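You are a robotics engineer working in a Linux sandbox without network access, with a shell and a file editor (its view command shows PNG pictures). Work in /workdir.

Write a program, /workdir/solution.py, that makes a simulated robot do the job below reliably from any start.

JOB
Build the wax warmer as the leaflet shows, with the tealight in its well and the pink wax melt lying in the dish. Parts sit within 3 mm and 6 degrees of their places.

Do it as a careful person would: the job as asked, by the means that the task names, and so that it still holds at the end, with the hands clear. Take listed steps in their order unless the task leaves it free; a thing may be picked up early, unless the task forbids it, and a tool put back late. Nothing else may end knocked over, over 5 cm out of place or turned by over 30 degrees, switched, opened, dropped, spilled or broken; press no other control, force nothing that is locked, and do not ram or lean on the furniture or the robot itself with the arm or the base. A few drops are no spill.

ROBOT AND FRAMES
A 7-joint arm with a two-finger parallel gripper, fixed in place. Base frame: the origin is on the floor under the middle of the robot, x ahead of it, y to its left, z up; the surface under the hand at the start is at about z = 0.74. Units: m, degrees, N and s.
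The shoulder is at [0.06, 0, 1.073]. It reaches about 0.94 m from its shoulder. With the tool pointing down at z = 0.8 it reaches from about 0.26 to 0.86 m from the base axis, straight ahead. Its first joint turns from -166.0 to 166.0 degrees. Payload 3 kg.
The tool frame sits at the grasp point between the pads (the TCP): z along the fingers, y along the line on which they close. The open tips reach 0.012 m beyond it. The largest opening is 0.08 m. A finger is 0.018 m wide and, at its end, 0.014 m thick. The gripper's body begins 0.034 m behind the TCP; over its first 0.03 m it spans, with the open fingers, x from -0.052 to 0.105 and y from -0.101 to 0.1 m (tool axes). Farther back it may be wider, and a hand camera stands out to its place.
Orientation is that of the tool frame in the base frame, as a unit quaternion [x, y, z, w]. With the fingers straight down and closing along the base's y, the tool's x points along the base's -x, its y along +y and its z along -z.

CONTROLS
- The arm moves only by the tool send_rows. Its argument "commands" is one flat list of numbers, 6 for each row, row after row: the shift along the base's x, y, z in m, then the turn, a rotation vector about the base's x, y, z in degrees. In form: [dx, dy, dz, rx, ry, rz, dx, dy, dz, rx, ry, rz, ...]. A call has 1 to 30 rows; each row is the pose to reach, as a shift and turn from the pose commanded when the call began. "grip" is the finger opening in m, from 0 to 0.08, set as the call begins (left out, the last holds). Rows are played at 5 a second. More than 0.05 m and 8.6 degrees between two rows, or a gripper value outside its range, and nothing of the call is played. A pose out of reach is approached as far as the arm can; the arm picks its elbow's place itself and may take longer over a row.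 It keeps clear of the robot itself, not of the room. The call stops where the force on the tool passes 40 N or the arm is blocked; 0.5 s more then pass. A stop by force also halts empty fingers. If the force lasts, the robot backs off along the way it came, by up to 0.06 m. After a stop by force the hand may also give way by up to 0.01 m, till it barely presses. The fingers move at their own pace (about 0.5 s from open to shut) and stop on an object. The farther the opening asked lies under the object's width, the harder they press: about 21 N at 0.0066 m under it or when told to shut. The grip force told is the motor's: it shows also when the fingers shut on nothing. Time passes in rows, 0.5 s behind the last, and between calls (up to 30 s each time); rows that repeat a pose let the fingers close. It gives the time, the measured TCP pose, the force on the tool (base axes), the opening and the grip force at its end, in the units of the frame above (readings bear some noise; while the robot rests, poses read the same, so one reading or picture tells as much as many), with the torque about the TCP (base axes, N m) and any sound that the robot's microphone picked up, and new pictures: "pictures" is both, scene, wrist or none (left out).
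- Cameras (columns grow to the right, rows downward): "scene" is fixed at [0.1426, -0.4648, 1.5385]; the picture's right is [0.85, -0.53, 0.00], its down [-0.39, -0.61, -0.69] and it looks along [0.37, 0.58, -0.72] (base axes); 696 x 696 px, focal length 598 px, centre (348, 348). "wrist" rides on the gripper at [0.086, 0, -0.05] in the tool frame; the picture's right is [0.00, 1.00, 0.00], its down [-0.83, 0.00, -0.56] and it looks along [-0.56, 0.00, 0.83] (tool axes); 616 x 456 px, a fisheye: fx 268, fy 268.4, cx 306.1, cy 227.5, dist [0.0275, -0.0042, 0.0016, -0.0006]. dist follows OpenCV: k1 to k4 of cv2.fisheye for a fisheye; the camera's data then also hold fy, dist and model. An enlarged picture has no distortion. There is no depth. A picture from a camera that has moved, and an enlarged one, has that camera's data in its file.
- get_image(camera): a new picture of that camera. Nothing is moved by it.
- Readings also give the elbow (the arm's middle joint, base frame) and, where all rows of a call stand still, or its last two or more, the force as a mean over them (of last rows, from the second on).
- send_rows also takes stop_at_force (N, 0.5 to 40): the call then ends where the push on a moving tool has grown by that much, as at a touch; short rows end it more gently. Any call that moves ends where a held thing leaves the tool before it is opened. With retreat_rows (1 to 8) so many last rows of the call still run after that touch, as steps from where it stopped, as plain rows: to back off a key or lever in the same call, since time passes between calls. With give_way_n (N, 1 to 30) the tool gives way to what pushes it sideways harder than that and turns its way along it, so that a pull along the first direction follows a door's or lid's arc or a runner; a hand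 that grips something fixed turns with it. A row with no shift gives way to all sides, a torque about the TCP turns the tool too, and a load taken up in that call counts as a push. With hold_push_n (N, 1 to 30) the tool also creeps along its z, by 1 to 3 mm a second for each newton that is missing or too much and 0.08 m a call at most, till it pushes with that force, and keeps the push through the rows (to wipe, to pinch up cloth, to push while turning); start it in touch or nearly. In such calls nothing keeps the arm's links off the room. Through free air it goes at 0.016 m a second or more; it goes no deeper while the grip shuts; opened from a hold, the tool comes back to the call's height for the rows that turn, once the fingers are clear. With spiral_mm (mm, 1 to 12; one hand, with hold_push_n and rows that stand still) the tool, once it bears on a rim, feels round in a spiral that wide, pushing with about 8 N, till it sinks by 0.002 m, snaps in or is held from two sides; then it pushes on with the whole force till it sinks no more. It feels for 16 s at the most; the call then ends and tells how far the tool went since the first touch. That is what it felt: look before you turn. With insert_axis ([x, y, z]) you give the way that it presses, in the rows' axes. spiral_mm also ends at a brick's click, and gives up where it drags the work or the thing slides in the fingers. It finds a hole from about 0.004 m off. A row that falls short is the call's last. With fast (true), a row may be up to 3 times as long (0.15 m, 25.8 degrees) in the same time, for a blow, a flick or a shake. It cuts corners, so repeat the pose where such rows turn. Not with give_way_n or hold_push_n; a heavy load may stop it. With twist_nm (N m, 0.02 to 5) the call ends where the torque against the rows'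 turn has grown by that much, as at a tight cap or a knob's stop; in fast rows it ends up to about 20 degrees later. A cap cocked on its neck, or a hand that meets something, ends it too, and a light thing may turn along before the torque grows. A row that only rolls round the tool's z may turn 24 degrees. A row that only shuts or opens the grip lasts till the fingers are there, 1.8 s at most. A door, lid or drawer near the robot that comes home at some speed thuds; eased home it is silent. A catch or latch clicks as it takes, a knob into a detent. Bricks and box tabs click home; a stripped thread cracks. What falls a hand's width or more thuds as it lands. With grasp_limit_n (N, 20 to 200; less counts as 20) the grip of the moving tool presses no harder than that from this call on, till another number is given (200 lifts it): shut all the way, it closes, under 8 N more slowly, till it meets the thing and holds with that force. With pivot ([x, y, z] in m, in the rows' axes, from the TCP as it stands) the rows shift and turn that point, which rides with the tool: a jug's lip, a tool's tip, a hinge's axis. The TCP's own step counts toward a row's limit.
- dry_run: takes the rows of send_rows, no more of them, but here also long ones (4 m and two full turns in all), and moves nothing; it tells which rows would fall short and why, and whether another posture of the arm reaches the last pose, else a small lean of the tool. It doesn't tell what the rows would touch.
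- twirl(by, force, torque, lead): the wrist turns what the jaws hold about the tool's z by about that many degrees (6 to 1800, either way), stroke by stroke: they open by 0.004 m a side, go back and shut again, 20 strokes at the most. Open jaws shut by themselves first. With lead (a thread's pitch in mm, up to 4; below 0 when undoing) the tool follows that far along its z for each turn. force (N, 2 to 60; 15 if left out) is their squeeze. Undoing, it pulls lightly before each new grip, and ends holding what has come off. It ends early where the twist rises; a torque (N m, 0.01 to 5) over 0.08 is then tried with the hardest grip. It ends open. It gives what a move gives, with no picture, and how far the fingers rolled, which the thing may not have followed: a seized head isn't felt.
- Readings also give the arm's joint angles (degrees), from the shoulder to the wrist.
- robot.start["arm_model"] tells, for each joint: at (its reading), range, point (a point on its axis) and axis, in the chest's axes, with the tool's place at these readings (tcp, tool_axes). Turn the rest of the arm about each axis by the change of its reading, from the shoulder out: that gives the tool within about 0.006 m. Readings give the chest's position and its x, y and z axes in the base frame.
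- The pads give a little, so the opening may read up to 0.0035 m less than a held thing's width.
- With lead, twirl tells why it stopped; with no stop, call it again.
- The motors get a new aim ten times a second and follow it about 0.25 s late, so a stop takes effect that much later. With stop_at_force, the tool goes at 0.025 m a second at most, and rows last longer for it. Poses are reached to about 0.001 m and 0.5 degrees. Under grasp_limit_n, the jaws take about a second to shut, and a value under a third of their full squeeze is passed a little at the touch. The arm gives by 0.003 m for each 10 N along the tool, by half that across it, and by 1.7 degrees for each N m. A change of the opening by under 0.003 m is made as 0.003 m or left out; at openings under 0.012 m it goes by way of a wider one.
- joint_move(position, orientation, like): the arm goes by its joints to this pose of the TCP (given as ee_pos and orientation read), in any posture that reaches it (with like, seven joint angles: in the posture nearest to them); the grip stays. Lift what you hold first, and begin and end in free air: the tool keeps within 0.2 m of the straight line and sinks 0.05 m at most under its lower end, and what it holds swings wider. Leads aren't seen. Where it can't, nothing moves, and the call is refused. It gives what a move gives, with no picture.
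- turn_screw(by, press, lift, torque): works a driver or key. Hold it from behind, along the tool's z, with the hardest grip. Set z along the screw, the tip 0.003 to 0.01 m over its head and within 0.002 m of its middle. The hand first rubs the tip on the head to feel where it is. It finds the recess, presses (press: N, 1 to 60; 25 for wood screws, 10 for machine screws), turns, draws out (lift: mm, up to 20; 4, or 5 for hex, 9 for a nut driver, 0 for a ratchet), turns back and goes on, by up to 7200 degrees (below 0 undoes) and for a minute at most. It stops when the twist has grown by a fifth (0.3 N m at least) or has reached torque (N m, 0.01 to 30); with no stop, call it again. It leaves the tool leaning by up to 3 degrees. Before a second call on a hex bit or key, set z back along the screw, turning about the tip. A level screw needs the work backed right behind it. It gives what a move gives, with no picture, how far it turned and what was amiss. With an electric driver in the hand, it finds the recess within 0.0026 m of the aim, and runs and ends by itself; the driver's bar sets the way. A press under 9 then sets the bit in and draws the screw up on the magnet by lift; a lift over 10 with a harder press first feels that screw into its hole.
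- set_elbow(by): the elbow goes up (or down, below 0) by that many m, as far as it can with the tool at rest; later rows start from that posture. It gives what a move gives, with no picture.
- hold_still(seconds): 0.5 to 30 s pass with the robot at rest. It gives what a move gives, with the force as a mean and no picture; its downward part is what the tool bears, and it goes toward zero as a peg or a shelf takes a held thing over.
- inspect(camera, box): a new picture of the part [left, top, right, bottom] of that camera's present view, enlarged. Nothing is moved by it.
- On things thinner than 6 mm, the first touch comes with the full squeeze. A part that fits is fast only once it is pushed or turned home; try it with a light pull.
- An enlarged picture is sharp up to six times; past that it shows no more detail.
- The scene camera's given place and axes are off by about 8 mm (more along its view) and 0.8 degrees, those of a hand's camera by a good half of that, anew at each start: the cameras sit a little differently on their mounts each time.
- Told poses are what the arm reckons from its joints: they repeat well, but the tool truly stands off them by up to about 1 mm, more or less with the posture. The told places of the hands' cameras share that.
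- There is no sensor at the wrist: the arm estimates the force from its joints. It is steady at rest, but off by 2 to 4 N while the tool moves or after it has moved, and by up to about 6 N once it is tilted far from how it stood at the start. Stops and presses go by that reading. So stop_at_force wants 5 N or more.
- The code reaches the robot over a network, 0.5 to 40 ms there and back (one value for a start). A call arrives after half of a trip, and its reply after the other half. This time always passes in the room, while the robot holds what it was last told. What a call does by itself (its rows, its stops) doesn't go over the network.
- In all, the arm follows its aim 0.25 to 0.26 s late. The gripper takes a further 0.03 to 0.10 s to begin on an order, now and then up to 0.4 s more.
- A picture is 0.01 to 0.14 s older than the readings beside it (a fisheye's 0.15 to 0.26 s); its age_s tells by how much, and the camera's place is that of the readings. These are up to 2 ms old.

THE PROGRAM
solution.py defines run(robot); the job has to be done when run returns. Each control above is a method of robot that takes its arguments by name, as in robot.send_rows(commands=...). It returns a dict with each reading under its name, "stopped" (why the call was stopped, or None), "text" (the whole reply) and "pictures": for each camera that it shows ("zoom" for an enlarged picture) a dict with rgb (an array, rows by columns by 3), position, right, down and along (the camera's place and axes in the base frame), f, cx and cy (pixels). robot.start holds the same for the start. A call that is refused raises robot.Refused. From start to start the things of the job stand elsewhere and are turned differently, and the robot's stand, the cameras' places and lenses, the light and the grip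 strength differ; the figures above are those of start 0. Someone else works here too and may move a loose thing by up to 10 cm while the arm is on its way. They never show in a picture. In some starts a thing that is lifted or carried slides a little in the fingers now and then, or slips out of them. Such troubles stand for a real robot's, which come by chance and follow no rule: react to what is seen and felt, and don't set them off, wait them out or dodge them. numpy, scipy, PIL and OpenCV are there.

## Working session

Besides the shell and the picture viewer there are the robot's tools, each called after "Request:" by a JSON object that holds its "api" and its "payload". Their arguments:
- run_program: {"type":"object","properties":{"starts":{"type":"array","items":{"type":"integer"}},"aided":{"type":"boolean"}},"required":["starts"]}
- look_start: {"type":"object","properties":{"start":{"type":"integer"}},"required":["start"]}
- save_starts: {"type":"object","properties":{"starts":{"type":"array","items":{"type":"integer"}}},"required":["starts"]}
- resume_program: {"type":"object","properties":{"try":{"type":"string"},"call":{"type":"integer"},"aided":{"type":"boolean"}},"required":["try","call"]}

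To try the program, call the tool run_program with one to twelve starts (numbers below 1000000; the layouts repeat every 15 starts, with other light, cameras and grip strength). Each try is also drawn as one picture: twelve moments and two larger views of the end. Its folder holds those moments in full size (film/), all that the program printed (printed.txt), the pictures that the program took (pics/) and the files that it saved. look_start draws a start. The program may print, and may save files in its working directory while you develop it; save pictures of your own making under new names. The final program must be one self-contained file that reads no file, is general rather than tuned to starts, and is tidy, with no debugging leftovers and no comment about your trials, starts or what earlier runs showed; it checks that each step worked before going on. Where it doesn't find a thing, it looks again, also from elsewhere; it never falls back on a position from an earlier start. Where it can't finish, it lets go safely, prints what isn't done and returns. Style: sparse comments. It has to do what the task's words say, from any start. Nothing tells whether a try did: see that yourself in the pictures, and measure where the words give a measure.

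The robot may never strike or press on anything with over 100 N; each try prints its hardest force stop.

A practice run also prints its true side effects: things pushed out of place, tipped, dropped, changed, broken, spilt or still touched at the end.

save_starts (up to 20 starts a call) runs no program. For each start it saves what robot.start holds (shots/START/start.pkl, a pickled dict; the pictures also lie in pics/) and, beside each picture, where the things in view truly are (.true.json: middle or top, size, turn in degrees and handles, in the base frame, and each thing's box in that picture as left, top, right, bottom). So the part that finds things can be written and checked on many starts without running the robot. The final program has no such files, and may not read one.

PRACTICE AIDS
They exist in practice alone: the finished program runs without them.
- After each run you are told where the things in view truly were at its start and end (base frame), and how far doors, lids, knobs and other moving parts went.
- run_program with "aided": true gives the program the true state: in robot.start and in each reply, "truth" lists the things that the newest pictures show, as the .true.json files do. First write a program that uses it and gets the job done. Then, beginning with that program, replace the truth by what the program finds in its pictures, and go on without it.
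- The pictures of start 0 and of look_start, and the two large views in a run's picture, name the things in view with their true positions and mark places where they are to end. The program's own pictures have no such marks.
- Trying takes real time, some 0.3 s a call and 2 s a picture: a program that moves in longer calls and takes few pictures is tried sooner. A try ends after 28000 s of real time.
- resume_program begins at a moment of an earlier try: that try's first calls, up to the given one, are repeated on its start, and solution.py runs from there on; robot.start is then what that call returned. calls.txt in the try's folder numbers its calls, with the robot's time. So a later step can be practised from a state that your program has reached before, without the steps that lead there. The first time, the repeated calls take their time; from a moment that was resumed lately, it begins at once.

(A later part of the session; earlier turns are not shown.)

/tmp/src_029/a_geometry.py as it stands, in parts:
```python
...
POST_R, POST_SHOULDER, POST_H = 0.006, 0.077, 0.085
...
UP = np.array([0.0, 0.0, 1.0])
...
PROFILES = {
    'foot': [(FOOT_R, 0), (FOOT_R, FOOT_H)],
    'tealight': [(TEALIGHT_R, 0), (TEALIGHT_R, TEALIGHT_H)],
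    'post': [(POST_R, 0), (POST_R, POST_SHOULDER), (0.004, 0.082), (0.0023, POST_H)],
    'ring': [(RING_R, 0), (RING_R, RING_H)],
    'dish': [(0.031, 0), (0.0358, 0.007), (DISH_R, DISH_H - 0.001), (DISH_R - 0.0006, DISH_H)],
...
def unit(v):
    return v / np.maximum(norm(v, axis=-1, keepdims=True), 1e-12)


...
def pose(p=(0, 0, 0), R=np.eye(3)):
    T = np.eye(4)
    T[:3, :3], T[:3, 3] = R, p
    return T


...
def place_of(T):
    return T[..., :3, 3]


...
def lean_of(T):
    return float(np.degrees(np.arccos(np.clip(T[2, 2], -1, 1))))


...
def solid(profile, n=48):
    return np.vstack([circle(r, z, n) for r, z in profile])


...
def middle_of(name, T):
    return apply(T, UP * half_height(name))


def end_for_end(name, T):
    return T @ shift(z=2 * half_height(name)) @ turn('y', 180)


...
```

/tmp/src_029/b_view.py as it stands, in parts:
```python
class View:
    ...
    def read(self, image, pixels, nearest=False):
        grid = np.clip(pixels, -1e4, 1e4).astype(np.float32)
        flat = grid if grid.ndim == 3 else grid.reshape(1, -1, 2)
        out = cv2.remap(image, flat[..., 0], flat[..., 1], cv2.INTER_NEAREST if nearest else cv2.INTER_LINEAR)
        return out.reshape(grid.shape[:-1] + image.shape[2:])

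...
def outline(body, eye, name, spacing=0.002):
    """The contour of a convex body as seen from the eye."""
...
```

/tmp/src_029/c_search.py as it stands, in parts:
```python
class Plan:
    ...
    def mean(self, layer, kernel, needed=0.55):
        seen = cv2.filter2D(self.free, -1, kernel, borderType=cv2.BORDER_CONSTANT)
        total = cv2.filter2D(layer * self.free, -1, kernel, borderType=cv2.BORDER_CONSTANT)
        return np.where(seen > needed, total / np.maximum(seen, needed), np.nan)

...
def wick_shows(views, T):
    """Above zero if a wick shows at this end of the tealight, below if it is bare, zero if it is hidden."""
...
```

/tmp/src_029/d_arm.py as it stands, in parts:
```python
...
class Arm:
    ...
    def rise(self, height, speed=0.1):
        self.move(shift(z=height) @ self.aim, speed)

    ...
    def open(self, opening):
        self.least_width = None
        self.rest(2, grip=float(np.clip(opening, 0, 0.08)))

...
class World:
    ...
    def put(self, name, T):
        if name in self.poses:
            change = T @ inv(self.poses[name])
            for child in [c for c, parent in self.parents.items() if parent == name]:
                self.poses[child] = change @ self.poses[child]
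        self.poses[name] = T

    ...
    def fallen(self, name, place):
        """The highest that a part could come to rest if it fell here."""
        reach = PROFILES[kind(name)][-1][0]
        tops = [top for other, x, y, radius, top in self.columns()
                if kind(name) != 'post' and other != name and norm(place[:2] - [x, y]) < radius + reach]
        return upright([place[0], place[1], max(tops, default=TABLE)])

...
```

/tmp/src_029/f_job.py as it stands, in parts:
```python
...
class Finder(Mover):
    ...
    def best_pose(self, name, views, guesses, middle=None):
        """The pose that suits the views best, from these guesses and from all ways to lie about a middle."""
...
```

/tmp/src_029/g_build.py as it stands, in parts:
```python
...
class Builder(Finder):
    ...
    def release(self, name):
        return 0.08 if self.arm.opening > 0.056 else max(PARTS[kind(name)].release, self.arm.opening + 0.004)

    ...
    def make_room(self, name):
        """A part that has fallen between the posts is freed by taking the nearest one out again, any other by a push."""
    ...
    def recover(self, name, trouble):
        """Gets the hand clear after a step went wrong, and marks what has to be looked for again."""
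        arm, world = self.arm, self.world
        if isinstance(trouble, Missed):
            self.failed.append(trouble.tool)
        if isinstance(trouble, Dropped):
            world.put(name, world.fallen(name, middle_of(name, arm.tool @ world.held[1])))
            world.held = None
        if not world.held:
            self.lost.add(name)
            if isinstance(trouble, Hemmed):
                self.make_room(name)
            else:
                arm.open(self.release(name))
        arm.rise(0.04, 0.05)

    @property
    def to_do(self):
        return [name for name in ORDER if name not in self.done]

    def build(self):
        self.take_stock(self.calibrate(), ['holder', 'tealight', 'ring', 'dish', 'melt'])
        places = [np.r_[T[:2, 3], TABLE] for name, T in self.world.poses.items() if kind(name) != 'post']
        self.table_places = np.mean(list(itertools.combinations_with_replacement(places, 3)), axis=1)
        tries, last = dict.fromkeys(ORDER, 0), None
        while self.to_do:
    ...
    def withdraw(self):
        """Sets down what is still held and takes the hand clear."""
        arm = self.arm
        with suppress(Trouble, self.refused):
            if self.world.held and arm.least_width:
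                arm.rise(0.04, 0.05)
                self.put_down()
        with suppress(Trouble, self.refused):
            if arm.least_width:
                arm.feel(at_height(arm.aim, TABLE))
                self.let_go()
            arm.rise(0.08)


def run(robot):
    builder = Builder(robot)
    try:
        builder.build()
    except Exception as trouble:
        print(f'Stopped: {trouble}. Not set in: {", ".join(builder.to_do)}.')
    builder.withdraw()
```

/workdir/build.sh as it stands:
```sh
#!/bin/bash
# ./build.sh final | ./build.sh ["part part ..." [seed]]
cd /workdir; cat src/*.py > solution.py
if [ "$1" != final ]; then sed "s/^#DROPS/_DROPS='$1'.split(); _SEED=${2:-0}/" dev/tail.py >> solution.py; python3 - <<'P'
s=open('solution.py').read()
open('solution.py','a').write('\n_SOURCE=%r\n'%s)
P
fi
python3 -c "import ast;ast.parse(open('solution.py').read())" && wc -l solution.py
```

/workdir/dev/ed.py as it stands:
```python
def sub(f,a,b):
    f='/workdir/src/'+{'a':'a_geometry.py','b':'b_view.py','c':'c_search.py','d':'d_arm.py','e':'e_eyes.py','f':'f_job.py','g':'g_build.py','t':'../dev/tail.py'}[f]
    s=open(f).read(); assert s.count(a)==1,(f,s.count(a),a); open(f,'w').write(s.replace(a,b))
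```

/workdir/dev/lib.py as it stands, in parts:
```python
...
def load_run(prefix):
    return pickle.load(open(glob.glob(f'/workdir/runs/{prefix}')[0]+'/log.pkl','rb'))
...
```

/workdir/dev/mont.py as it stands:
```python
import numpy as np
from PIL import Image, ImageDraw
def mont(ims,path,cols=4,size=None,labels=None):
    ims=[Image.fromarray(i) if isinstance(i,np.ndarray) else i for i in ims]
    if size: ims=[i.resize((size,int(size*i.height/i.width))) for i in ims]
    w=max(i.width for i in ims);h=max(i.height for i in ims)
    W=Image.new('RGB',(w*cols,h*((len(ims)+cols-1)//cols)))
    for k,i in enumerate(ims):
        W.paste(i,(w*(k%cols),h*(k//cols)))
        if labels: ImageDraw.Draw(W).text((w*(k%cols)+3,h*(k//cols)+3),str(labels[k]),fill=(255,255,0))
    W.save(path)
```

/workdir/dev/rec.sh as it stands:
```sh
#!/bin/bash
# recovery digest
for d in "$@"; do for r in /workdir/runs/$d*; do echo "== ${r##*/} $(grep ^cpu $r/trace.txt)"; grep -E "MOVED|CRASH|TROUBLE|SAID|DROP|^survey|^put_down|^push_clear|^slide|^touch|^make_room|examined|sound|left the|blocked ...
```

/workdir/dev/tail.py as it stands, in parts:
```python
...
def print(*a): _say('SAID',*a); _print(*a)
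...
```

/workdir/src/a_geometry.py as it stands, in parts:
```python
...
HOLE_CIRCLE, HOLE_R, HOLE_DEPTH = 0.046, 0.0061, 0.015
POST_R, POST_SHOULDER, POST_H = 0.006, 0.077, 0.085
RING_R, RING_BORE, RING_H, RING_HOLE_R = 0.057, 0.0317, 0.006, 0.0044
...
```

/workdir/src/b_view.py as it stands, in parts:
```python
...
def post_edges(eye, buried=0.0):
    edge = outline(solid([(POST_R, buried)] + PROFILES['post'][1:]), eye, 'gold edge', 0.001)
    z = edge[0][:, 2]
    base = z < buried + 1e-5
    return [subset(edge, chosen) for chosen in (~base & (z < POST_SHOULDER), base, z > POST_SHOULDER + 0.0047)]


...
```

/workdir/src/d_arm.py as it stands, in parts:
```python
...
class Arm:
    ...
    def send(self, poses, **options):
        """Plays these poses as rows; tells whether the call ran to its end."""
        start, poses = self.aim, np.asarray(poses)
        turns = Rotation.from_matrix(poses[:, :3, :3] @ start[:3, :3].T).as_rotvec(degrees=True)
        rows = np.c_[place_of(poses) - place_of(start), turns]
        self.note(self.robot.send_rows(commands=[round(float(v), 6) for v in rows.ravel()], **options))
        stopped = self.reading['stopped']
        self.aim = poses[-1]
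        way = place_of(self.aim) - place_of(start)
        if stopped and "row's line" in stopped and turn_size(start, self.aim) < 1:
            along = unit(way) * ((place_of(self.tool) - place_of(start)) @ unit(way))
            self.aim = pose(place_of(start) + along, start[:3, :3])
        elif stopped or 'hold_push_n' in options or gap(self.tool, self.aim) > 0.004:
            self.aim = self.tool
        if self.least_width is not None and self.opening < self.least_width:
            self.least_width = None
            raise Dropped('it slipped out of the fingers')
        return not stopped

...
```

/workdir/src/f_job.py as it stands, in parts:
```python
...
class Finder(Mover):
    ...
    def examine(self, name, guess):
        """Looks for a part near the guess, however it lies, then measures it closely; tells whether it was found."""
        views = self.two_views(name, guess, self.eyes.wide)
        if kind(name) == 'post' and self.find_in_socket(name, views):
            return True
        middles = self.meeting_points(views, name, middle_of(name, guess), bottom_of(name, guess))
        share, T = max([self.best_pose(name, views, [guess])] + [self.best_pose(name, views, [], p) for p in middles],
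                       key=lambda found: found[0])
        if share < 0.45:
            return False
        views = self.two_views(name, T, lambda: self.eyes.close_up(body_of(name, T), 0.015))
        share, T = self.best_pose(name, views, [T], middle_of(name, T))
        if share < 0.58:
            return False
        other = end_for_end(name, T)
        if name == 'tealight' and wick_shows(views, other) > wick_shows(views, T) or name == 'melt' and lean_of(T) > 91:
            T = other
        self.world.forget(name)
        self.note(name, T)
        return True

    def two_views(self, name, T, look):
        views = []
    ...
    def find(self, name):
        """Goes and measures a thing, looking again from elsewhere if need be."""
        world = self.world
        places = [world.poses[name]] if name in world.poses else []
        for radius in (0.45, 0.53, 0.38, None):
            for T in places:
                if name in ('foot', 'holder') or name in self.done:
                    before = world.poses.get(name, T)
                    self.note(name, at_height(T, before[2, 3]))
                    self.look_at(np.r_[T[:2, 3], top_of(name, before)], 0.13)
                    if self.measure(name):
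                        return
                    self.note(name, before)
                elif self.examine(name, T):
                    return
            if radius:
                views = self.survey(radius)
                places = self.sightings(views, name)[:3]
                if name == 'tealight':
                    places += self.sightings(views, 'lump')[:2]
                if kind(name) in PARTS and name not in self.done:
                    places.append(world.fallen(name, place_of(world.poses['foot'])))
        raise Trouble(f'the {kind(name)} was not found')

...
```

```bash
cd /workdir && cat > dev/posts2.py <<'E'
exec(open('/workdir/dev/lib.py').read())
np.set_printoptions(precision=2,suppress=True)
def tl(c): return pose(c['ee_pos'],Rotation.from_quat(c['orientation']).as_matrix())
out=[]
for r in sorted(sum([glob.glob(f'/workdir/runs/{a}*') for a in sys.argv[1:]],[])):
    LOG,F=load_run(r.split('/')[-1])
    for a,b in zip(F,F[1:]):
        if a['who']==b['who']=='measure_post_end' and a['call']==b['call']:
            i=a['call']; j=i
            while LOG[j][0]!='send_rows': j-=1
            t0=tl(LOG[j][2]); g=inv(t0)@a['T']; hole=place_of(b['T']); seq=[]; miss=False
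            for n,k,c in LOG[i+1:i+6]:
                if n!='send_rows' or 'grip' in k or (seq and 'stop_at_force' not in k): break
                t=tl(c); x=unit(t[:3,0]*[1,1,0]); e=place_of(t@g)-hole
                seq.append(np.array([e@x,e@np.cross(UP,x),e[2]])*1e3); miss|=k.get('stop_at_force')==12
            if len(seq)>=3: out.append((r.split('/')[-1],miss,seq))
for r,m,s in out:
    if m: print(r,*s)
for m in(False,True):
    for st in(0,1,-1):
        A=np.array([s[st] for r,mm,s in out if mm==m]); print(m,st,len(A),'mean',A.mean(0),'sd',A.std(0))
pickle.dump(out,open('/tmp/posts.pkl','wb'))
E
python3 dev/posts2.py 030 023 024 020 018 016
```

```text
016_start21 [0.05 0.78 3.48] [ 0.1   0.64 -1.52] [-0.    0.98 -1.52]
018_start26 [0.18 0.13 3.75] [ 0.17  0.27 -1.05] [ 0.05  0.32 -1.15]
018_start26 [-0.25  0.34  3.65] [-0.29 -0.04 -2.95] [-0.41 -0.12 -2.95] [-0.56 -0.21 -2.95]
018_start26 [ 0.28 -0.56  3.93] [ 0.51 -0.11 -4.47] [ 0.41 -0.13 -4.77] [ 0.29 -0.07 -4.78]
023_start32 [ 0.9  -0.43  4.16] [-0.85 -0.27 -1.44] [ -0.69  -0.35 -15.44]
023_start33 [ 0.18 -0.68  3.88] [ 0.14 -0.47 -1.92] [  0.06  -0.39 -15.22]
024_start34 [ 0.05 -0.7   4.26] [ 0.28 -0.54 -0.64] [ -0.63  -0.15 -15.14]
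024_start34 [-0.36 -0.48  3.82] [-0.74 -0.16 -1.38] [ -0.67  -0.4  -15.18]
030_start36 [0.17 0.64 3.52] [ 0.22  0.55 -0.78] [-0.44  1.07 -0.88]
030_start36 [-0.08  0.22  4.08] [ 0.52  0.61 -1.12] [ 0.51  0.63 -1.12]
030_start36 [-0.52  0.56  3.98] [-1.05  0.28 -1.92] [ -0.96   0.51 -15.62]
030_start37 [-0.15  0.46  3.94] [ 0.15 -0.44 -0.56] [-0.27 -0.34 -0.86]
030_start40 [0.41 0.27 3.99] [ 0.38  0.13 -0.41] [ 0.13 -0.13 -0.41]
030_start42 [ 0.   -0.06  4.27] [-1.21  0.05 -1.82] [ -0.82   0.08 -15.63]
030_start45 [ 0.33 -0.54  3.49] [ 0.45 -0.46 -0.61] [ -0.89   0.17 -15.21]
030_start47 [0.49 0.15 4.1 ] [ 0.24 -0.82 -0.4 ] [-0.15 -0.63 -0.5 ]
030_start47 [-0.38 -0.23  4.44] [-0.39 -0.54 -0.56] [-0.27 -0.46 -0.56]
030_start47 [ 0.25 -0.35  3.81] [-0.14 -0.23 -0.49] [-0.31 -0.37 -0.59]
030_start47 [ 0.06 -0.22  4.21] [-0.04 -0.31 -0.49] [ 0.06 -0.22 -0.59]
False 0 57 mean [-0.14  0.    4.02] sd [0.35 0.41 0.29]
False 1 57 mean [-0.64  0.01 -4.7 ] sd [0.26 0.21 0.58]
False -1 57 mean [ -0.64   0.   -15.15] sd [0.24 0.21 0.35]
True 0 19 mean [ 0.09 -0.04  3.93] sd [0.33 0.46 0.27]
True 1 19 mean [-0.08 -0.1  -1.29] sd [0.52 0.41 1.01]
True -1 19 mean [-0.29  0.   -6.49] sd [0.41 0.48 6.84]
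```

```bash
cd /workdir && python3 - <<'E'
exec(open('dev/ed.py').read())
sub('a',"POST_R, POST_SHOULDER, POST_H = 0.006, 0.077, 0.085","POST_R, POST_BEVEL, POST_SHOULDER, POST_H = 0.006, 0.0008, 0.077, 0.085")
sub('b','''    edge = outline(solid([(POST_R, buried)] + PROFILES['post'][1:]), eye, 'gold edge', 0.001)
    z = edge[0][:, 2]
    base = z < buried + 1e-5
''','''    end = [(POST_R, buried)] if buried else [(POST_R - POST_BEVEL, 0), (POST_R, POST_BEVEL)]
    edge = outline(solid(end + PROFILES['post'][1:]), eye, 'gold edge', 0.001)
    z = edge[0][:, 2]
    base = z < end[-1][1] + 1e-5
''')
sub('f','''        if share < 0.58:
            return False
        other = end_for_end(name, T)
        if name == 'tealight' and wick_shows(views, other) > wick_shows(views, T) or name == 'melt' and lean_of(T) > 91:
            T = other
''','''        other = end_for_end(name, T)
        if name == 'tealight' and wick_shows(views, other) > wick_shows(views, T):
            share, T = self.best_pose(name, views, [other])
        elif name == 'melt' and lean_of(T) > 91:
            T = other
        if share < 0.58:
            return False
''')
sub('f',"for radius in (0.45, 0.53, 0.38, None):","for radius in (0.58, 0.4, 0.5, None):")
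sub('d','''        if self.least_width is not None and self.opening < self.least_width:
''','''        if self.least_width and (self.opening < self.least_width or stopped and 'left the tool' in stopped):
''')
s=open('src/g_build.py').read()
a=s.index("        if isinstance(trouble, Dropped):"); b=s.index("    @property\n    def to_do")
open('src/g_build.py','w').write(s[:a]+'''        if arm.least_width:
            with suppress(Dropped):
                return arm.rise(0.04, 0.05)
        if world.held:
            world.put(name, world.fallen(name, middle_of(name, arm.tool @ world.held[1])))
            world.held = None
        self.lost.add(name)
        if isinstance(trouble, Hemmed):
            self.make_room(name)
        else:
            arm.open(self.release(name))
        arm.rise(0.04, 0.05)

'''+s[b:])
E
grep -h "left the tool" runs/0*/trace.txt | grep -o " w[0-9.]* " | sort | uniq -c
```

```text
     13  w0.0 
      1  w20.5 
      1  w26.2 
      1  w3.5 
```

```bash
cd /workdir && for r in runs/0*/trace.txt; do if ! grep -q "DROP" $r; then grep -E "MOVED|left the tool" $r | sed "s|^|${r:5:12} |" | sed 's/#.*left the tool.*/SLIP/' | cut -c1-110; fi; done | grep -v "^00" | head -50; ./build.sh
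```

```text
010_start11/   MOVED wax dish [0.47, 0.461, 0.853] [0.47, 0.462, 0.836] -168.0 -168.0 0
010_start13/   MOVED ring rest [0.525, -0.142, 0.746] [0.52, -0.14, 0.746] -105.0 -107.0 0
010_start13/   MOVED wax dish [0.628, 0.041, 0.852] [0.627, 0.041, 0.836] -136.0 -136.0 0
010_start8/t   MOVED tealight [0.715, -0.026, 0.748] [0.68, -0.082, 0.748] -81.0 -83.0 0
010_start8/t   MOVED ring rest [0.611, -0.209, 0.746] [0.604, -0.204, 0.746] -117.0 -117.0 0
010_start8/t   MOVED wax dish [0.481, 0.004, 0.852] [0.481, 0.004, 0.836] 153.0 154.0 0
011_start14/   MOVED wax melt [0.55, 0.095, 0.867] [0.753, 0.215, 0.748] -20.0 -68.0 0
014_start1/t   SLIP
014_start1/t   MOVED wax dish [0.766, 0.358, 0.755] [0.541, 0.497, 0.755] 133.0 -101.0 0
014_start18/   SLIP
022_start32/   SLIP
022_start32/   SLIP
022_start34/   MOVED tealight [0.699, 0.014, 0.748] [0.748, -0.065, 0.748] 11.0 11.0 0
025_start34/   SLIP
025_start34/   MOVED wax dish [0.664, -0.15, 0.755] [0.641, -0.12, 0.755] -1.0 -39.0 180
025_start34/   MOVED wax dish [0.641, -0.12, 0.755] [0.672, -0.172, 0.755] -39.0 -117.0 0
026_start31/   MOVED dish ring [0.528, 0.585, 0.769] [0.488, 0.477, 0.743] 82.0 84.0 0
030_start38/   SLIP
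030_start38/   MOVED wax melt [0.639, 0.252, 0.748] [0.64, 0.253, 0.748] 75.0 50.0 0
030_start38/   MOVED wax melt [0.64, 0.253, 0.748] [0.555, 0.266, 0.748] 50.0 52.0 0
030_start40/   SLIP
030_start40/   MOVED dish ring [0.551, 0.306, 0.755] [0.547, 0.307, 0.755] -28.0 -32.0 0
030_start40/   SLIP
030_start40/ TROUBLE Blocked stopped in row 8: the held thing left the tool; the commanded pose is now the mea
030_start40/   MOVED wax melt [0.489, 0.461, 0.748] [0.555, 0.529, 0.748] 68.0 67.0 0
030_start47/   SLIP
030_start47/   SLIP
2229 solution.py
```

Request:
{"api": "run_program", "payload": {"starts": [48,49,50,51,52,53,54,55,56,57,58,59], "aided": true}}

```text
start 48: the program ran to its end; ended at 263 s after 201 calls; force stops 0; side effects: none; picture: runs/031_start48/film.png
truly, at the start (base frame, m): warmer foot middle [0.566, 0.191, 0.751], turned 132.0 degrees; brass post middle [0.527, 0.426, 0.788], turned -123.0 degrees; brass post middle [0.503, 0.389, 0.788], turned -123.0 degrees; brass post middle [0.478, 0.351, 0.788], turned -123.0 degrees; tealight middle [0.681, 0.488, 0.748], turned -67.0 degrees; dish ring middle [0.609, -0.002, 0.755], turned -74.0 degrees; wax dish middle [0.58, -0.191, 0.755], turned 6.0 degrees; wax melt middle [0.651, 0.32, 0.748], turned 22.0 degrees; ring rest middle [0.609, -0.002, 0.746], turned -94.0 degrees
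truly, at the end (base frame, m): warmer foot middle [0.566, 0.191, 0.751], turned 132.0 degrees; brass post middle [0.532, 0.16, 0.789], turned -134.0 degrees; brass post middle [0.556, 0.236, 0.789], turned -143.0 degrees; tealight middle [0.566, 0.19, 0.764], turned -27.0 degrees; dish ring middle [0.567, 0.191, 0.827], turned -108.0 degrees; wax dish middle [0.566, 0.19, 0.836], turned 32.0 degrees; wax melt middle [0.567, 0.191, 0.841], turned 22.0 degrees; ring rest middle [0.605, -0.001, 0.746], turned -96.0 degrees; post holder middle [0.502, 0.389, 0.751], turned -123.0 degrees; leaflet middle [0.891, 0.164, 0.873], turned -90.0 degrees

start 49: the program ran to its end; ended at 258 s after 196 calls; force stops 0; side effects: none; picture: runs/031_start49/film.png
truly, at the start (base frame, m): warmer foot middle [0.558, 0.088, 0.751], turned -4.0 degrees; brass post middle [0.685, 0.293, 0.788], turned -81.0 degrees; brass post middle [0.692, 0.248, 0.788], turned -81.0 degrees; brass post middle [0.699, 0.204, 0.788], turned -81.0 degrees; tealight middle [0.699, 0.014, 0.748], turned 11.0 degrees; dish ring middle [0.52, -0.07, 0.755], turned -74.0 degrees; wax dish middle [0.609, -0.322, 0.755], turned 98.0 degrees; wax melt middle [0.511, 0.232, 0.748], turned -165.0 degrees; ring rest middle [0.52, -0.07, 0.746], turned -94.0 degrees
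truly, at the end (base frame, m): warmer foot middle [0.558, 0.088, 0.751], turned -4.0 degrees; brass post middle [0.516, 0.068, 0.789], turned -91.0 degrees; brass post middle [0.561, 0.134, 0.789], turned -51.0 degrees; dish ring middle [0.557, 0.088, 0.827], turned -124.0 degrees; wax dish middle [0.556, 0.088, 0.836], turned 148.0 degrees; wax melt middle [0.557, 0.089, 0.841], turned -125.0 degrees; ring rest middle [0.516, -0.068, 0.746], turned -96.0 degrees; post holder middle [0.692, 0.248, 0.751], turned -81.0 degrees; leaflet middle [0.897, 0.02, 0.873], turned -93.0 degrees

start 50: the program ran to its end; ended at 278 s after 204 calls; force stops 0; side effects: none; picture: runs/031_start50/film.png
truly, at the start (base frame, m): warmer foot middle [0.388, 0.668, 0.751], turned -151.0 degrees; brass post middle [0.168, 0.755, 0.788], turned -30.0 degrees; brass post middle [0.207, 0.732, 0.788], turned -30.0 degrees; brass post middle [0.245, 0.709, 0.788], turned -30.0 degrees; tealight middle [0.327, 0.822, 0.748], turned -170.0 degrees; dish ring middle [0.453, 0.476, 0.755], turned -3.0 degrees; wax dish middle [0.564, 0.293, 0.755], turned -102.0 degrees; wax melt middle [0.27, 0.549, 0.748], turned -54.0 degrees; post holder middle [0.207, 0.732, 0.751], turned -30.0 degrees
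truly, at the end (base frame, m): warmer foot middle [0.388, 0.668, 0.751], turned -151.0 degrees; brass post middle [0.41, 0.628, 0.789], turned 9.0 degrees; brass post middle [0.342, 0.669, 0.789], turned -72.0 degrees; tealight middle [0.389, 0.669, 0.764], turned 99.0 degrees; dish ring middle [0.388, 0.668, 0.827], turned 89.0 degrees; wax dish middle [0.388, 0.668, 0.835], turned -52.0 degrees; wax melt middle [0.388, 0.668, 0.841], turned -54.0 degrees; post holder middle [0.207, 0.732, 0.751], turned -30.0 degrees; ring rest middle [0.45, 0.472, 0.746], turned -24.0 degrees; leaflet middle [0.522, 0.906, 0.873], turned -56.0 degrees

start 51: the program ran to its end; ended at 257 s after 196 calls; force stops 0; side effects: none; picture: runs/031_start51/film.png
truly, at the start (base frame, m): warmer foot middle [0.625, 0.193, 0.751], turned 163.0 degrees; brass post middle [0.676, 0.411, 0.788], turned -124.0 degrees; brass post middle [0.651, 0.373, 0.788], turned -124.0 degrees; brass post middle [0.626, 0.336, 0.788], turned -124.0 degrees; tealight middle [0.75, 0.323, 0.748], turned 99.0 degrees; dish ring middle [0.536, -0.002, 0.755], turned -66.0 degrees; wax dish middle [0.823, -0.182, 0.755], turned 26.0 degrees; wax melt middle [0.428, 0.32, 0.748], turned -114.0 degrees
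truly, at the end (base frame, m): warmer foot middle [0.625, 0.193, 0.751], turned 163.0 degrees; brass post middle [0.612, 0.148, 0.789], turned -84.0 degrees; brass post middle [0.594, 0.226, 0.789], turned -114.0 degrees; brass post middle [0.67, 0.203, 0.789], turned -134.0 degrees; tealight middle [0.625, 0.193, 0.764], turned -21.0 degrees; dish ring middle [0.625, 0.193, 0.827], turned 43.0 degrees; wax dish middle [0.624, 0.193, 0.836], turned 46.0 degrees; wax melt middle [0.625, 0.192, 0.841], turned -134.0 degrees; post holder middle [0.651, 0.373, 0.751], turned -124.0 degrees; ring rest middle [0.531, -0.002, 0.746], turned -84.0 degrees; leaflet middle [0.919, 0.248, 0.873], turned -95.0 degrees

start 52: the program ran to its end; ended at 259 s after 196 calls; force stops 0; side effects: none; picture: runs/031_start52/film.png
truly, at the start (base frame, m): warmer foot middle [0.576, -0.024, 0.751], turned 78.0 degrees; brass post middle [0.635, 0.256, 0.788], turned -113.0 degrees; brass post middle [0.618, 0.215, 0.788], turned -113.0 degrees; brass post middle [0.6, 0.173, 0.788], turned -113.0 degrees; tealight middle [0.494, 0.122, 0.748], turned 150.0 degrees; dish ring middle [0.63, -0.237, 0.755], turned -63.0 degrees; wax dish middle [0.645, -0.461, 0.755], turned -57.0 degrees; wax melt middle [0.699, -0.001, 0.748], turned 44.0 degrees; post holder middle [0.618, 0.215, 0.751], turned -113.0 degrees
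truly, at the end (base frame, m): warmer foot middle [0.576, -0.024, 0.751], turned 78.0 degrees; brass post middle [0.531, -0.015, 0.79], turned -151.0 degrees; brass post middle [0.59, -0.068, 0.789], turned -103.0 degrees; tealight middle [0.576, -0.023, 0.764], turned 130.0 degrees; dish ring middle [0.576, -0.024, 0.827], turned -42.0 degrees; wax dish middle [0.575, -0.024, 0.836], turned -37.0 degrees; wax melt middle [0.576, -0.024, 0.841], turned 74.0 degrees; ring rest middle [0.629, -0.237, 0.746], turned -83.0 degrees; post holder middle [0.618, 0.215, 0.751], turned -113.0 degrees; leaflet middle [0.911, -0.098, 0.873], turned -98.0 degrees

start 53: the program ran to its end; ended at 267 s after 196 calls; force stops 0; side effects: none; picture: runs/031_start53/film.png
truly, at the start (base frame, m): warmer foot middle [0.48, 0.004, 0.751], turned 44.0 degrees; brass post middle [0.634, 0.159, 0.788], turned -64.0 degrees; brass post middle [0.653, 0.118, 0.788], turned -64.0 degrees; brass post middle [0.673, 0.078, 0.788], turned -64.0 degrees; tealight middle [0.715, -0.026, 0.748], turned -81.0 degrees; dish ring middle [0.611, -0.209, 0.755], turned -97.0 degrees; wax dish middle [0.535, -0.347, 0.755], turned 122.0 degrees; wax melt middle [0.639, 0.253, 0.748], turned 75.0 degrees; post holder middle [0.653, 0.118, 0.751], turned -64.0 degrees
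truly, at the end (base frame, m): warmer foot middle [0.48, 0.004, 0.751], turned 44.0 degrees; brass post middle [0.448, 0.037, 0.789], turned -104.0 degrees; brass post middle [0.467, -0.04, 0.789], turned -45.0 degrees; tealight middle [0.48, 0.004, 0.764], turned -81.0 degrees; dish ring middle [0.48, 0.004, 0.827], turned -76.0 degrees; wax dish middle [0.479, 0.004, 0.836], turned 152.0 degrees; wax melt middle [0.479, 0.004, 0.841], turned 35.0 degrees; post holder middle [0.653, 0.118, 0.751], turned -64.0 degrees; ring rest middle [0.607, -0.204, 0.746], turned -119.0 degrees

start 54: the program ran to its end; ended at 340 s after 243 calls; force stops 0; side effects: none; picture: runs/031_start54/film.png
truly, at the start (base frame, m): warmer foot middle [0.399, 0.541, 0.751], turned -136.0 degrees; brass post middle [0.285, 0.747, 0.788], turned -30.0 degrees; brass post middle [0.324, 0.724, 0.788], turned -30.0 degrees; brass post middle [0.363, 0.701, 0.788], turned -30.0 degrees; tealight middle [0.268, 0.572, 0.748], turned -37.0 degrees; dish ring middle [0.535, 0.42, 0.755], turned 4.0 degrees; wax dish middle [0.69, 0.328, 0.755], turned -98.0 degrees; wax melt middle [0.453, 0.737, 0.748], turned 11.0 degrees
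truly, at the end (base frame, m): warmer foot middle [0.399, 0.541, 0.751], turned -136.0 degrees; brass post middle [0.354, 0.529, 0.789], turned -110.0 degrees; brass post middle [0.431, 0.508, 0.789], turned -70.0 degrees; brass post middle [0.411, 0.585, 0.789], turned -70.0 degrees; tealight middle [0.399, 0.54, 0.764], turned -7.0 degrees; dish ring middle [0.399, 0.54, 0.827], turned 104.0 degrees; wax dish middle [0.399, 0.539, 0.835], turned -69.0 degrees; wax melt middle [0.399, 0.54, 0.841], turned 32.0 degrees; ring rest middle [0.535, 0.419, 0.746], turned -16.0 degrees; post holder middle [0.325, 0.724, 0.751], turned -30.0 degrees; leaflet middle [0.588, 0.815, 0.873], turned -42.0 degrees

start 55: the program ran to its end; ended at 279 s after 202 calls; force stops 0; side effects: none; picture: runs/031_start55/film.png
truly, at the start (base frame, m): warmer foot middle [0.391, 0.4, 0.751], turned 38.0 degrees; brass post middle [0.351, 0.671, 0.788], turned -46.0 degrees; brass post middle [0.382, 0.639, 0.788], turned -46.0 degrees; brass post middle [0.413, 0.606, 0.788], turned -46.0 degrees; tealight middle [0.42, 0.752, 0.748], turned 104.0 degrees; dish ring middle [0.551, 0.306, 0.755], turned -28.0 degrees; wax dish middle [0.692, 0.21, 0.755], turned -153.0 degrees; wax melt middle [0.489, 0.461, 0.748], turned 66.0 degrees; ring rest middle [0.551, 0.306, 0.746], turned -48.0 degrees; post holder middle [0.382, 0.639, 0.751], turned -46.0 degrees
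truly, at the end (base frame, m): warmer foot middle [0.391, 0.4, 0.751], turned 38.0 degrees; brass post middle [0.373, 0.358, 0.789], turned -56.0 degrees; brass post middle [0.437, 0.406, 0.789], turned -76.0 degrees; tealight middle [0.391, 0.4, 0.764], turned -46.0 degrees; dish ring middle [0.391, 0.4, 0.827], turned 38.0 degrees; wax dish middle [0.391, 0.399, 0.835], turned -133.0 degrees; wax melt middle [0.391, 0.399, 0.841], turned -44.0 degrees; ring rest middle [0.551, 0.306, 0.746], turned -48.0 degrees; post holder middle [0.382, 0.639, 0.751], turned -46.0 degrees; leaflet middle [0.692, 0.636, 0.873], turned -24.0 degrees

start 56: the program ran to its end; ended at 268 s after 197 calls; force stops 0; side effects: none; picture: runs/031_start56/film.png
truly, at the start (base frame, m): warmer foot middle [0.469, 0.46, 0.751], turned -61.0 degrees; brass post middle [0.467, 0.631, 0.788], turned -44.0 degrees; brass post middle [0.5, 0.6, 0.788], turned -44.0 degrees; brass post middle [0.532, 0.569, 0.788], turned -44.0 degrees; tealight middle [0.413, 0.786, 0.748], turned -116.0 degrees; dish ring middle [0.62, 0.36, 0.755], turned -42.0 degrees; wax dish middle [0.605, 0.142, 0.755], turned 140.0 degrees; wax melt middle [0.296, 0.423, 0.748], turned -3.0 degrees; ring rest middle [0.62, 0.36, 0.746], turned -62.0 degrees; post holder middle [0.5, 0.6, 0.751], turned -44.0 degrees
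truly, at the end (base frame, m): warmer foot middle [0.469, 0.46, 0.751], turned -61.0 degrees; brass post middle [0.469, 0.414, 0.789], turned -3.0 degrees; brass post middle [0.429, 0.483, 0.789], turned -94.0 degrees; dish ring middle [0.469, 0.459, 0.827], turned -60.0 degrees; wax dish middle [0.469, 0.458, 0.836], turned 179.0 degrees; wax melt middle [0.469, 0.459, 0.841], turned -14.0 degrees; post holder middle [0.5, 0.6, 0.751], turned -44.0 degrees; ring rest middle [0.62, 0.36, 0.746], turned -62.0 degrees; leaflet middle [0.709, 0.654, 0.873], turned -32.0 degrees

start 57: the program ran to its end; ended at 263 s after 195 calls; force stops 0; side effects: none; picture: runs/031_start57/film.png
truly, at the start (base frame, m): warmer foot middle [0.448, 0.557, 0.751], turned -50.0 degrees; brass post middle [0.194, 0.696, 0.788], turned -28.0 degrees; brass post middle [0.234, 0.674, 0.788], turned -28.0 degrees; brass post middle [0.273, 0.653, 0.788], turned -28.0 degrees; tealight middle [0.291, 0.791, 0.748], turned -128.0 degrees; dish ring middle [0.529, 0.349, 0.755], turned -33.0 degrees; wax dish middle [0.737, 0.375, 0.755], turned -35.0 degrees; wax melt middle [0.348, 0.675, 0.748], turned 25.0 degrees
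truly, at the end (base frame, m): warmer foot middle [0.448, 0.557, 0.751], turned -50.0 degrees; brass post middle [0.456, 0.512, 0.789], turned -18.0 degrees; brass post middle [0.404, 0.573, 0.789], turned -88.0 degrees; brass post middle [0.483, 0.586, 0.789], turned -79.0 degrees; tealight middle [0.447, 0.556, 0.764], turned 52.0 degrees; dish ring middle [0.448, 0.556, 0.827], turned 70.0 degrees; wax dish middle [0.448, 0.556, 0.836], turned -15.0 degrees; wax melt middle [0.449, 0.557, 0.841], turned 92.0 degrees; leaflet middle [0.657, 0.74, 0.873], turned -56.0 degrees; ring rest middle [0.525, 0.344, 0.746], turned -51.0 degrees; post holder middle [0.234, 0.674, 0.751], turned -29.0 degrees

start 58: the program ran to its end; ended at 262 s after 196 calls; force stops 0; side effects: none; picture: runs/031_start58/film.png
truly, at the start (base frame, m): warmer foot middle [0.626, 0.04, 0.751], turned 165.0 degrees; brass post middle [0.614, 0.291, 0.788], turned -91.0 degrees; brass post middle [0.612, 0.246, 0.788], turned -91.0 degrees; brass post middle [0.611, 0.201, 0.788], turned -91.0 degrees; tealight middle [0.461, 0.01, 0.748], turned -69.0 degrees; dish ring middle [0.525, -0.142, 0.755], turned -85.0 degrees; wax dish middle [0.62, -0.327, 0.755], turned -166.0 degrees; wax melt middle [0.531, 0.176, 0.748], turned -170.0 degrees; ring rest middle [0.525, -0.142, 0.746], turned -105.0 degrees; post holder middle [0.612, 0.246, 0.751], turned -91.0 degrees; leaflet middle [0.84, -0.04, 0.873], turned -85.0 degrees
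truly, at the end (base frame, m): warmer foot middle [0.626, 0.04, 0.751], turned 165.0 degrees; brass post middle [0.594, 0.073, 0.789], turned -132.0 degrees; brass post middle [0.614, -0.004, 0.789], turned -132.0 degrees; brass post middle [0.671, 0.052, 0.789], turned -132.0 degrees; tealight middle [0.626, 0.04, 0.764], turned -69.0 degrees; dish ring middle [0.626, 0.04, 0.827], turned -75.0 degrees; wax dish middle [0.626, 0.04, 0.835], turned -136.0 degrees; wax melt middle [0.626, 0.04, 0.841], turned -160.0 degrees; leaflet middle [0.84, -0.04, 0.873], turned -85.0 degrees; post holder middle [0.612, 0.246, 0.751], turned -91.0 degrees; ring rest middle [0.52, -0.138, 0.746], turned -108.0 degrees

start 59: the program ran to its end; ended at 268 s after 204 calls; force stops 0; side effects: none; picture: runs/031_start59/film.png
truly, at the start (base frame, m): warmer foot middle [0.55, 0.093, 0.751], turned 47.0 degrees; brass post middle [0.554, 0.351, 0.788], turned -72.0 degrees; brass post middle [0.568, 0.308, 0.788], turned -72.0 degrees; brass post middle [0.582, 0.266, 0.788], turned -72.0 degrees; tealight middle [0.733, 0.116, 0.748], turned 39.0 degrees; dish ring middle [0.677, -0.133, 0.755], turned -99.0 degrees; wax dish middle [0.837, -0.219, 0.755], turned 2.0 degrees; wax melt middle [0.752, 0.214, 0.748], turned -68.0 degrees; post holder middle [0.568, 0.308, 0.751], turned -72.0 degrees
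truly, at the end (base frame, m): warmer foot middle [0.55, 0.093, 0.751], turned 47.0 degrees; brass post middle [0.517, 0.124, 0.789], turned -111.0 degrees; brass post middle [0.54, 0.048, 0.789], turned -122.0 degrees; brass post middle [0.594, 0.106, 0.789], turned -112.0 degrees; tealight middle [0.55, 0.093, 0.764], turned 35.0 degrees; dish ring middle [0.55, 0.092, 0.827], turned -73.0 degrees; wax dish middle [0.549, 0.092, 0.835], turned 21.0 degrees; wax melt middle [0.55, 0.092, 0.841], turned -78.0 degrees; post holder middle [0.568, 0.308, 0.751], turned -72.0 degrees; ring rest middle [0.672, -0.13, 0.746], turned -121.0 degrees; leaflet middle [0.924, 0.119, 0.873], turned -91.0 degrees
```

```bash
cd /workdir && N=14 dev/rec.sh 031; python3 dev/posts2.py 031
```

```text
== 031_start48 cpu 22 calls 202
== 031_start49 cpu 23 calls 197
== 031_start50 cpu 23 calls 205
touch_down
== 031_start51 cpu 22 calls 197
== 031_start52 cpu 21 calls 197
== 031_start53 cpu 22 calls 197
== 031_start54 cpu 29 calls 244
#108 t152 rows17  [337.4 583.1 914.2] F [-1.8 -1.   1.2] w0.0 heard: thud | stopped in row 11: the held thing left the tool
ex True [315.7 630.7 746. ] lean 90.0 yaw 138
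put_down
touch_down
ex True [508.2 594.  740. ] lean 0.0 yaw -0
== 031_start55 cpu 23 calls 203
== 031_start56 cpu 22 calls 198
== 031_start57 cpu 22 calls 196
== 031_start58 cpu 23 calls 197
== 031_start59 cpu 23 calls 205
MOVED tealight [0.684, 0.037, 0.748] 35.0 0
False 0 36 mean [ 0.06 -0.03  3.94] sd [0.4  0.27 0.33]
False 1 36 mean [-0.3  -0.02 -4.94] sd [0.23 0.18 0.35]
False -1 36 mean [ -0.42  -0.06 -15.18] sd [0.22 0.18 0.32]
True 0 0 mean nan sd nan
True 1 0 mean nan sd nan
True -1 0 mean nan sd nan/workdir/dev/posts2.py:21: RuntimeWarning: Mean of empty slice.
  A=np.array([s[st] for r,mm,s in out if mm==m]); print(m,st,len(A),'mean',A.mean(0),'sd',A.std(0))
numpy/_core/_methods.py:144: RuntimeWarning: invalid value encountered in scalar divide
  ret = ret.dtype.type(ret / rcount)
numpy/_core/_methods.py:222: RuntimeWarning: Degrees of freedom <= 0 for slice
  ret = _var(a, axis=axis, dtype=dtype, out=out, ddof=ddof,
numpy/_core/_methods.py:180: RuntimeWarning: invalid value encountered in divide
  arrmean = um.true_divide(arrmean, div, out=arrmean,
numpy/_core/_methods.py:214: RuntimeWarning: invalid value encountered in scalar divide
  ret = ret.dtype.type(ret / rcount)
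```

```bash
cd /workdir && cat build.sh && wc -l src/*.py && ls dev && ls | head -50
```

```text
#!/bin/bash
# ./build.sh final | ./build.sh ["part part ..." [seed]]
cd /workdir; cat src/*.py > solution.py
if [ "$1" != final ]; then sed "s/^#DROPS/_DROPS='$1'.split(); _SEED=${2:-0}/" dev/tail.py >> solution.py; python3 - <<'P'
s=open('solution.py').read()
open('solution.py','a').write('\n_SOURCE=%r\n'%s)
P
fi
python3 -c "import ast;ast.parse(open('solution.py').read())" && wc -l solution.py
  182 src/a_geometry.py
  321 src/b_view.py
  326 src/c_search.py
  293 src/d_arm.py
   70 src/e_eyes.py
  416 src/f_job.py
  474 src/g_build.py
 2082 total
base0.py
base1.py
cal0.py
cal1.py
col.py
dump.py
ed.py
exp_head.py
leaf0.py
lib.py
mont.py
posts.py
posts2.py
rec.sh
replay.py
show.py
state.py
sum.sh
t2.py
t3.py
t4.py
t5.py
t6.py
t_fit.py
t_ins.py
t_load.py
t_search.py
t_z.py
tail.py
vis0.py
a.png
b.png
build.sh
dev
e7.npy
m0.png
m1.png
m2.png
pics
runs
shots
show_truth.py
solution.py
src
start0
```

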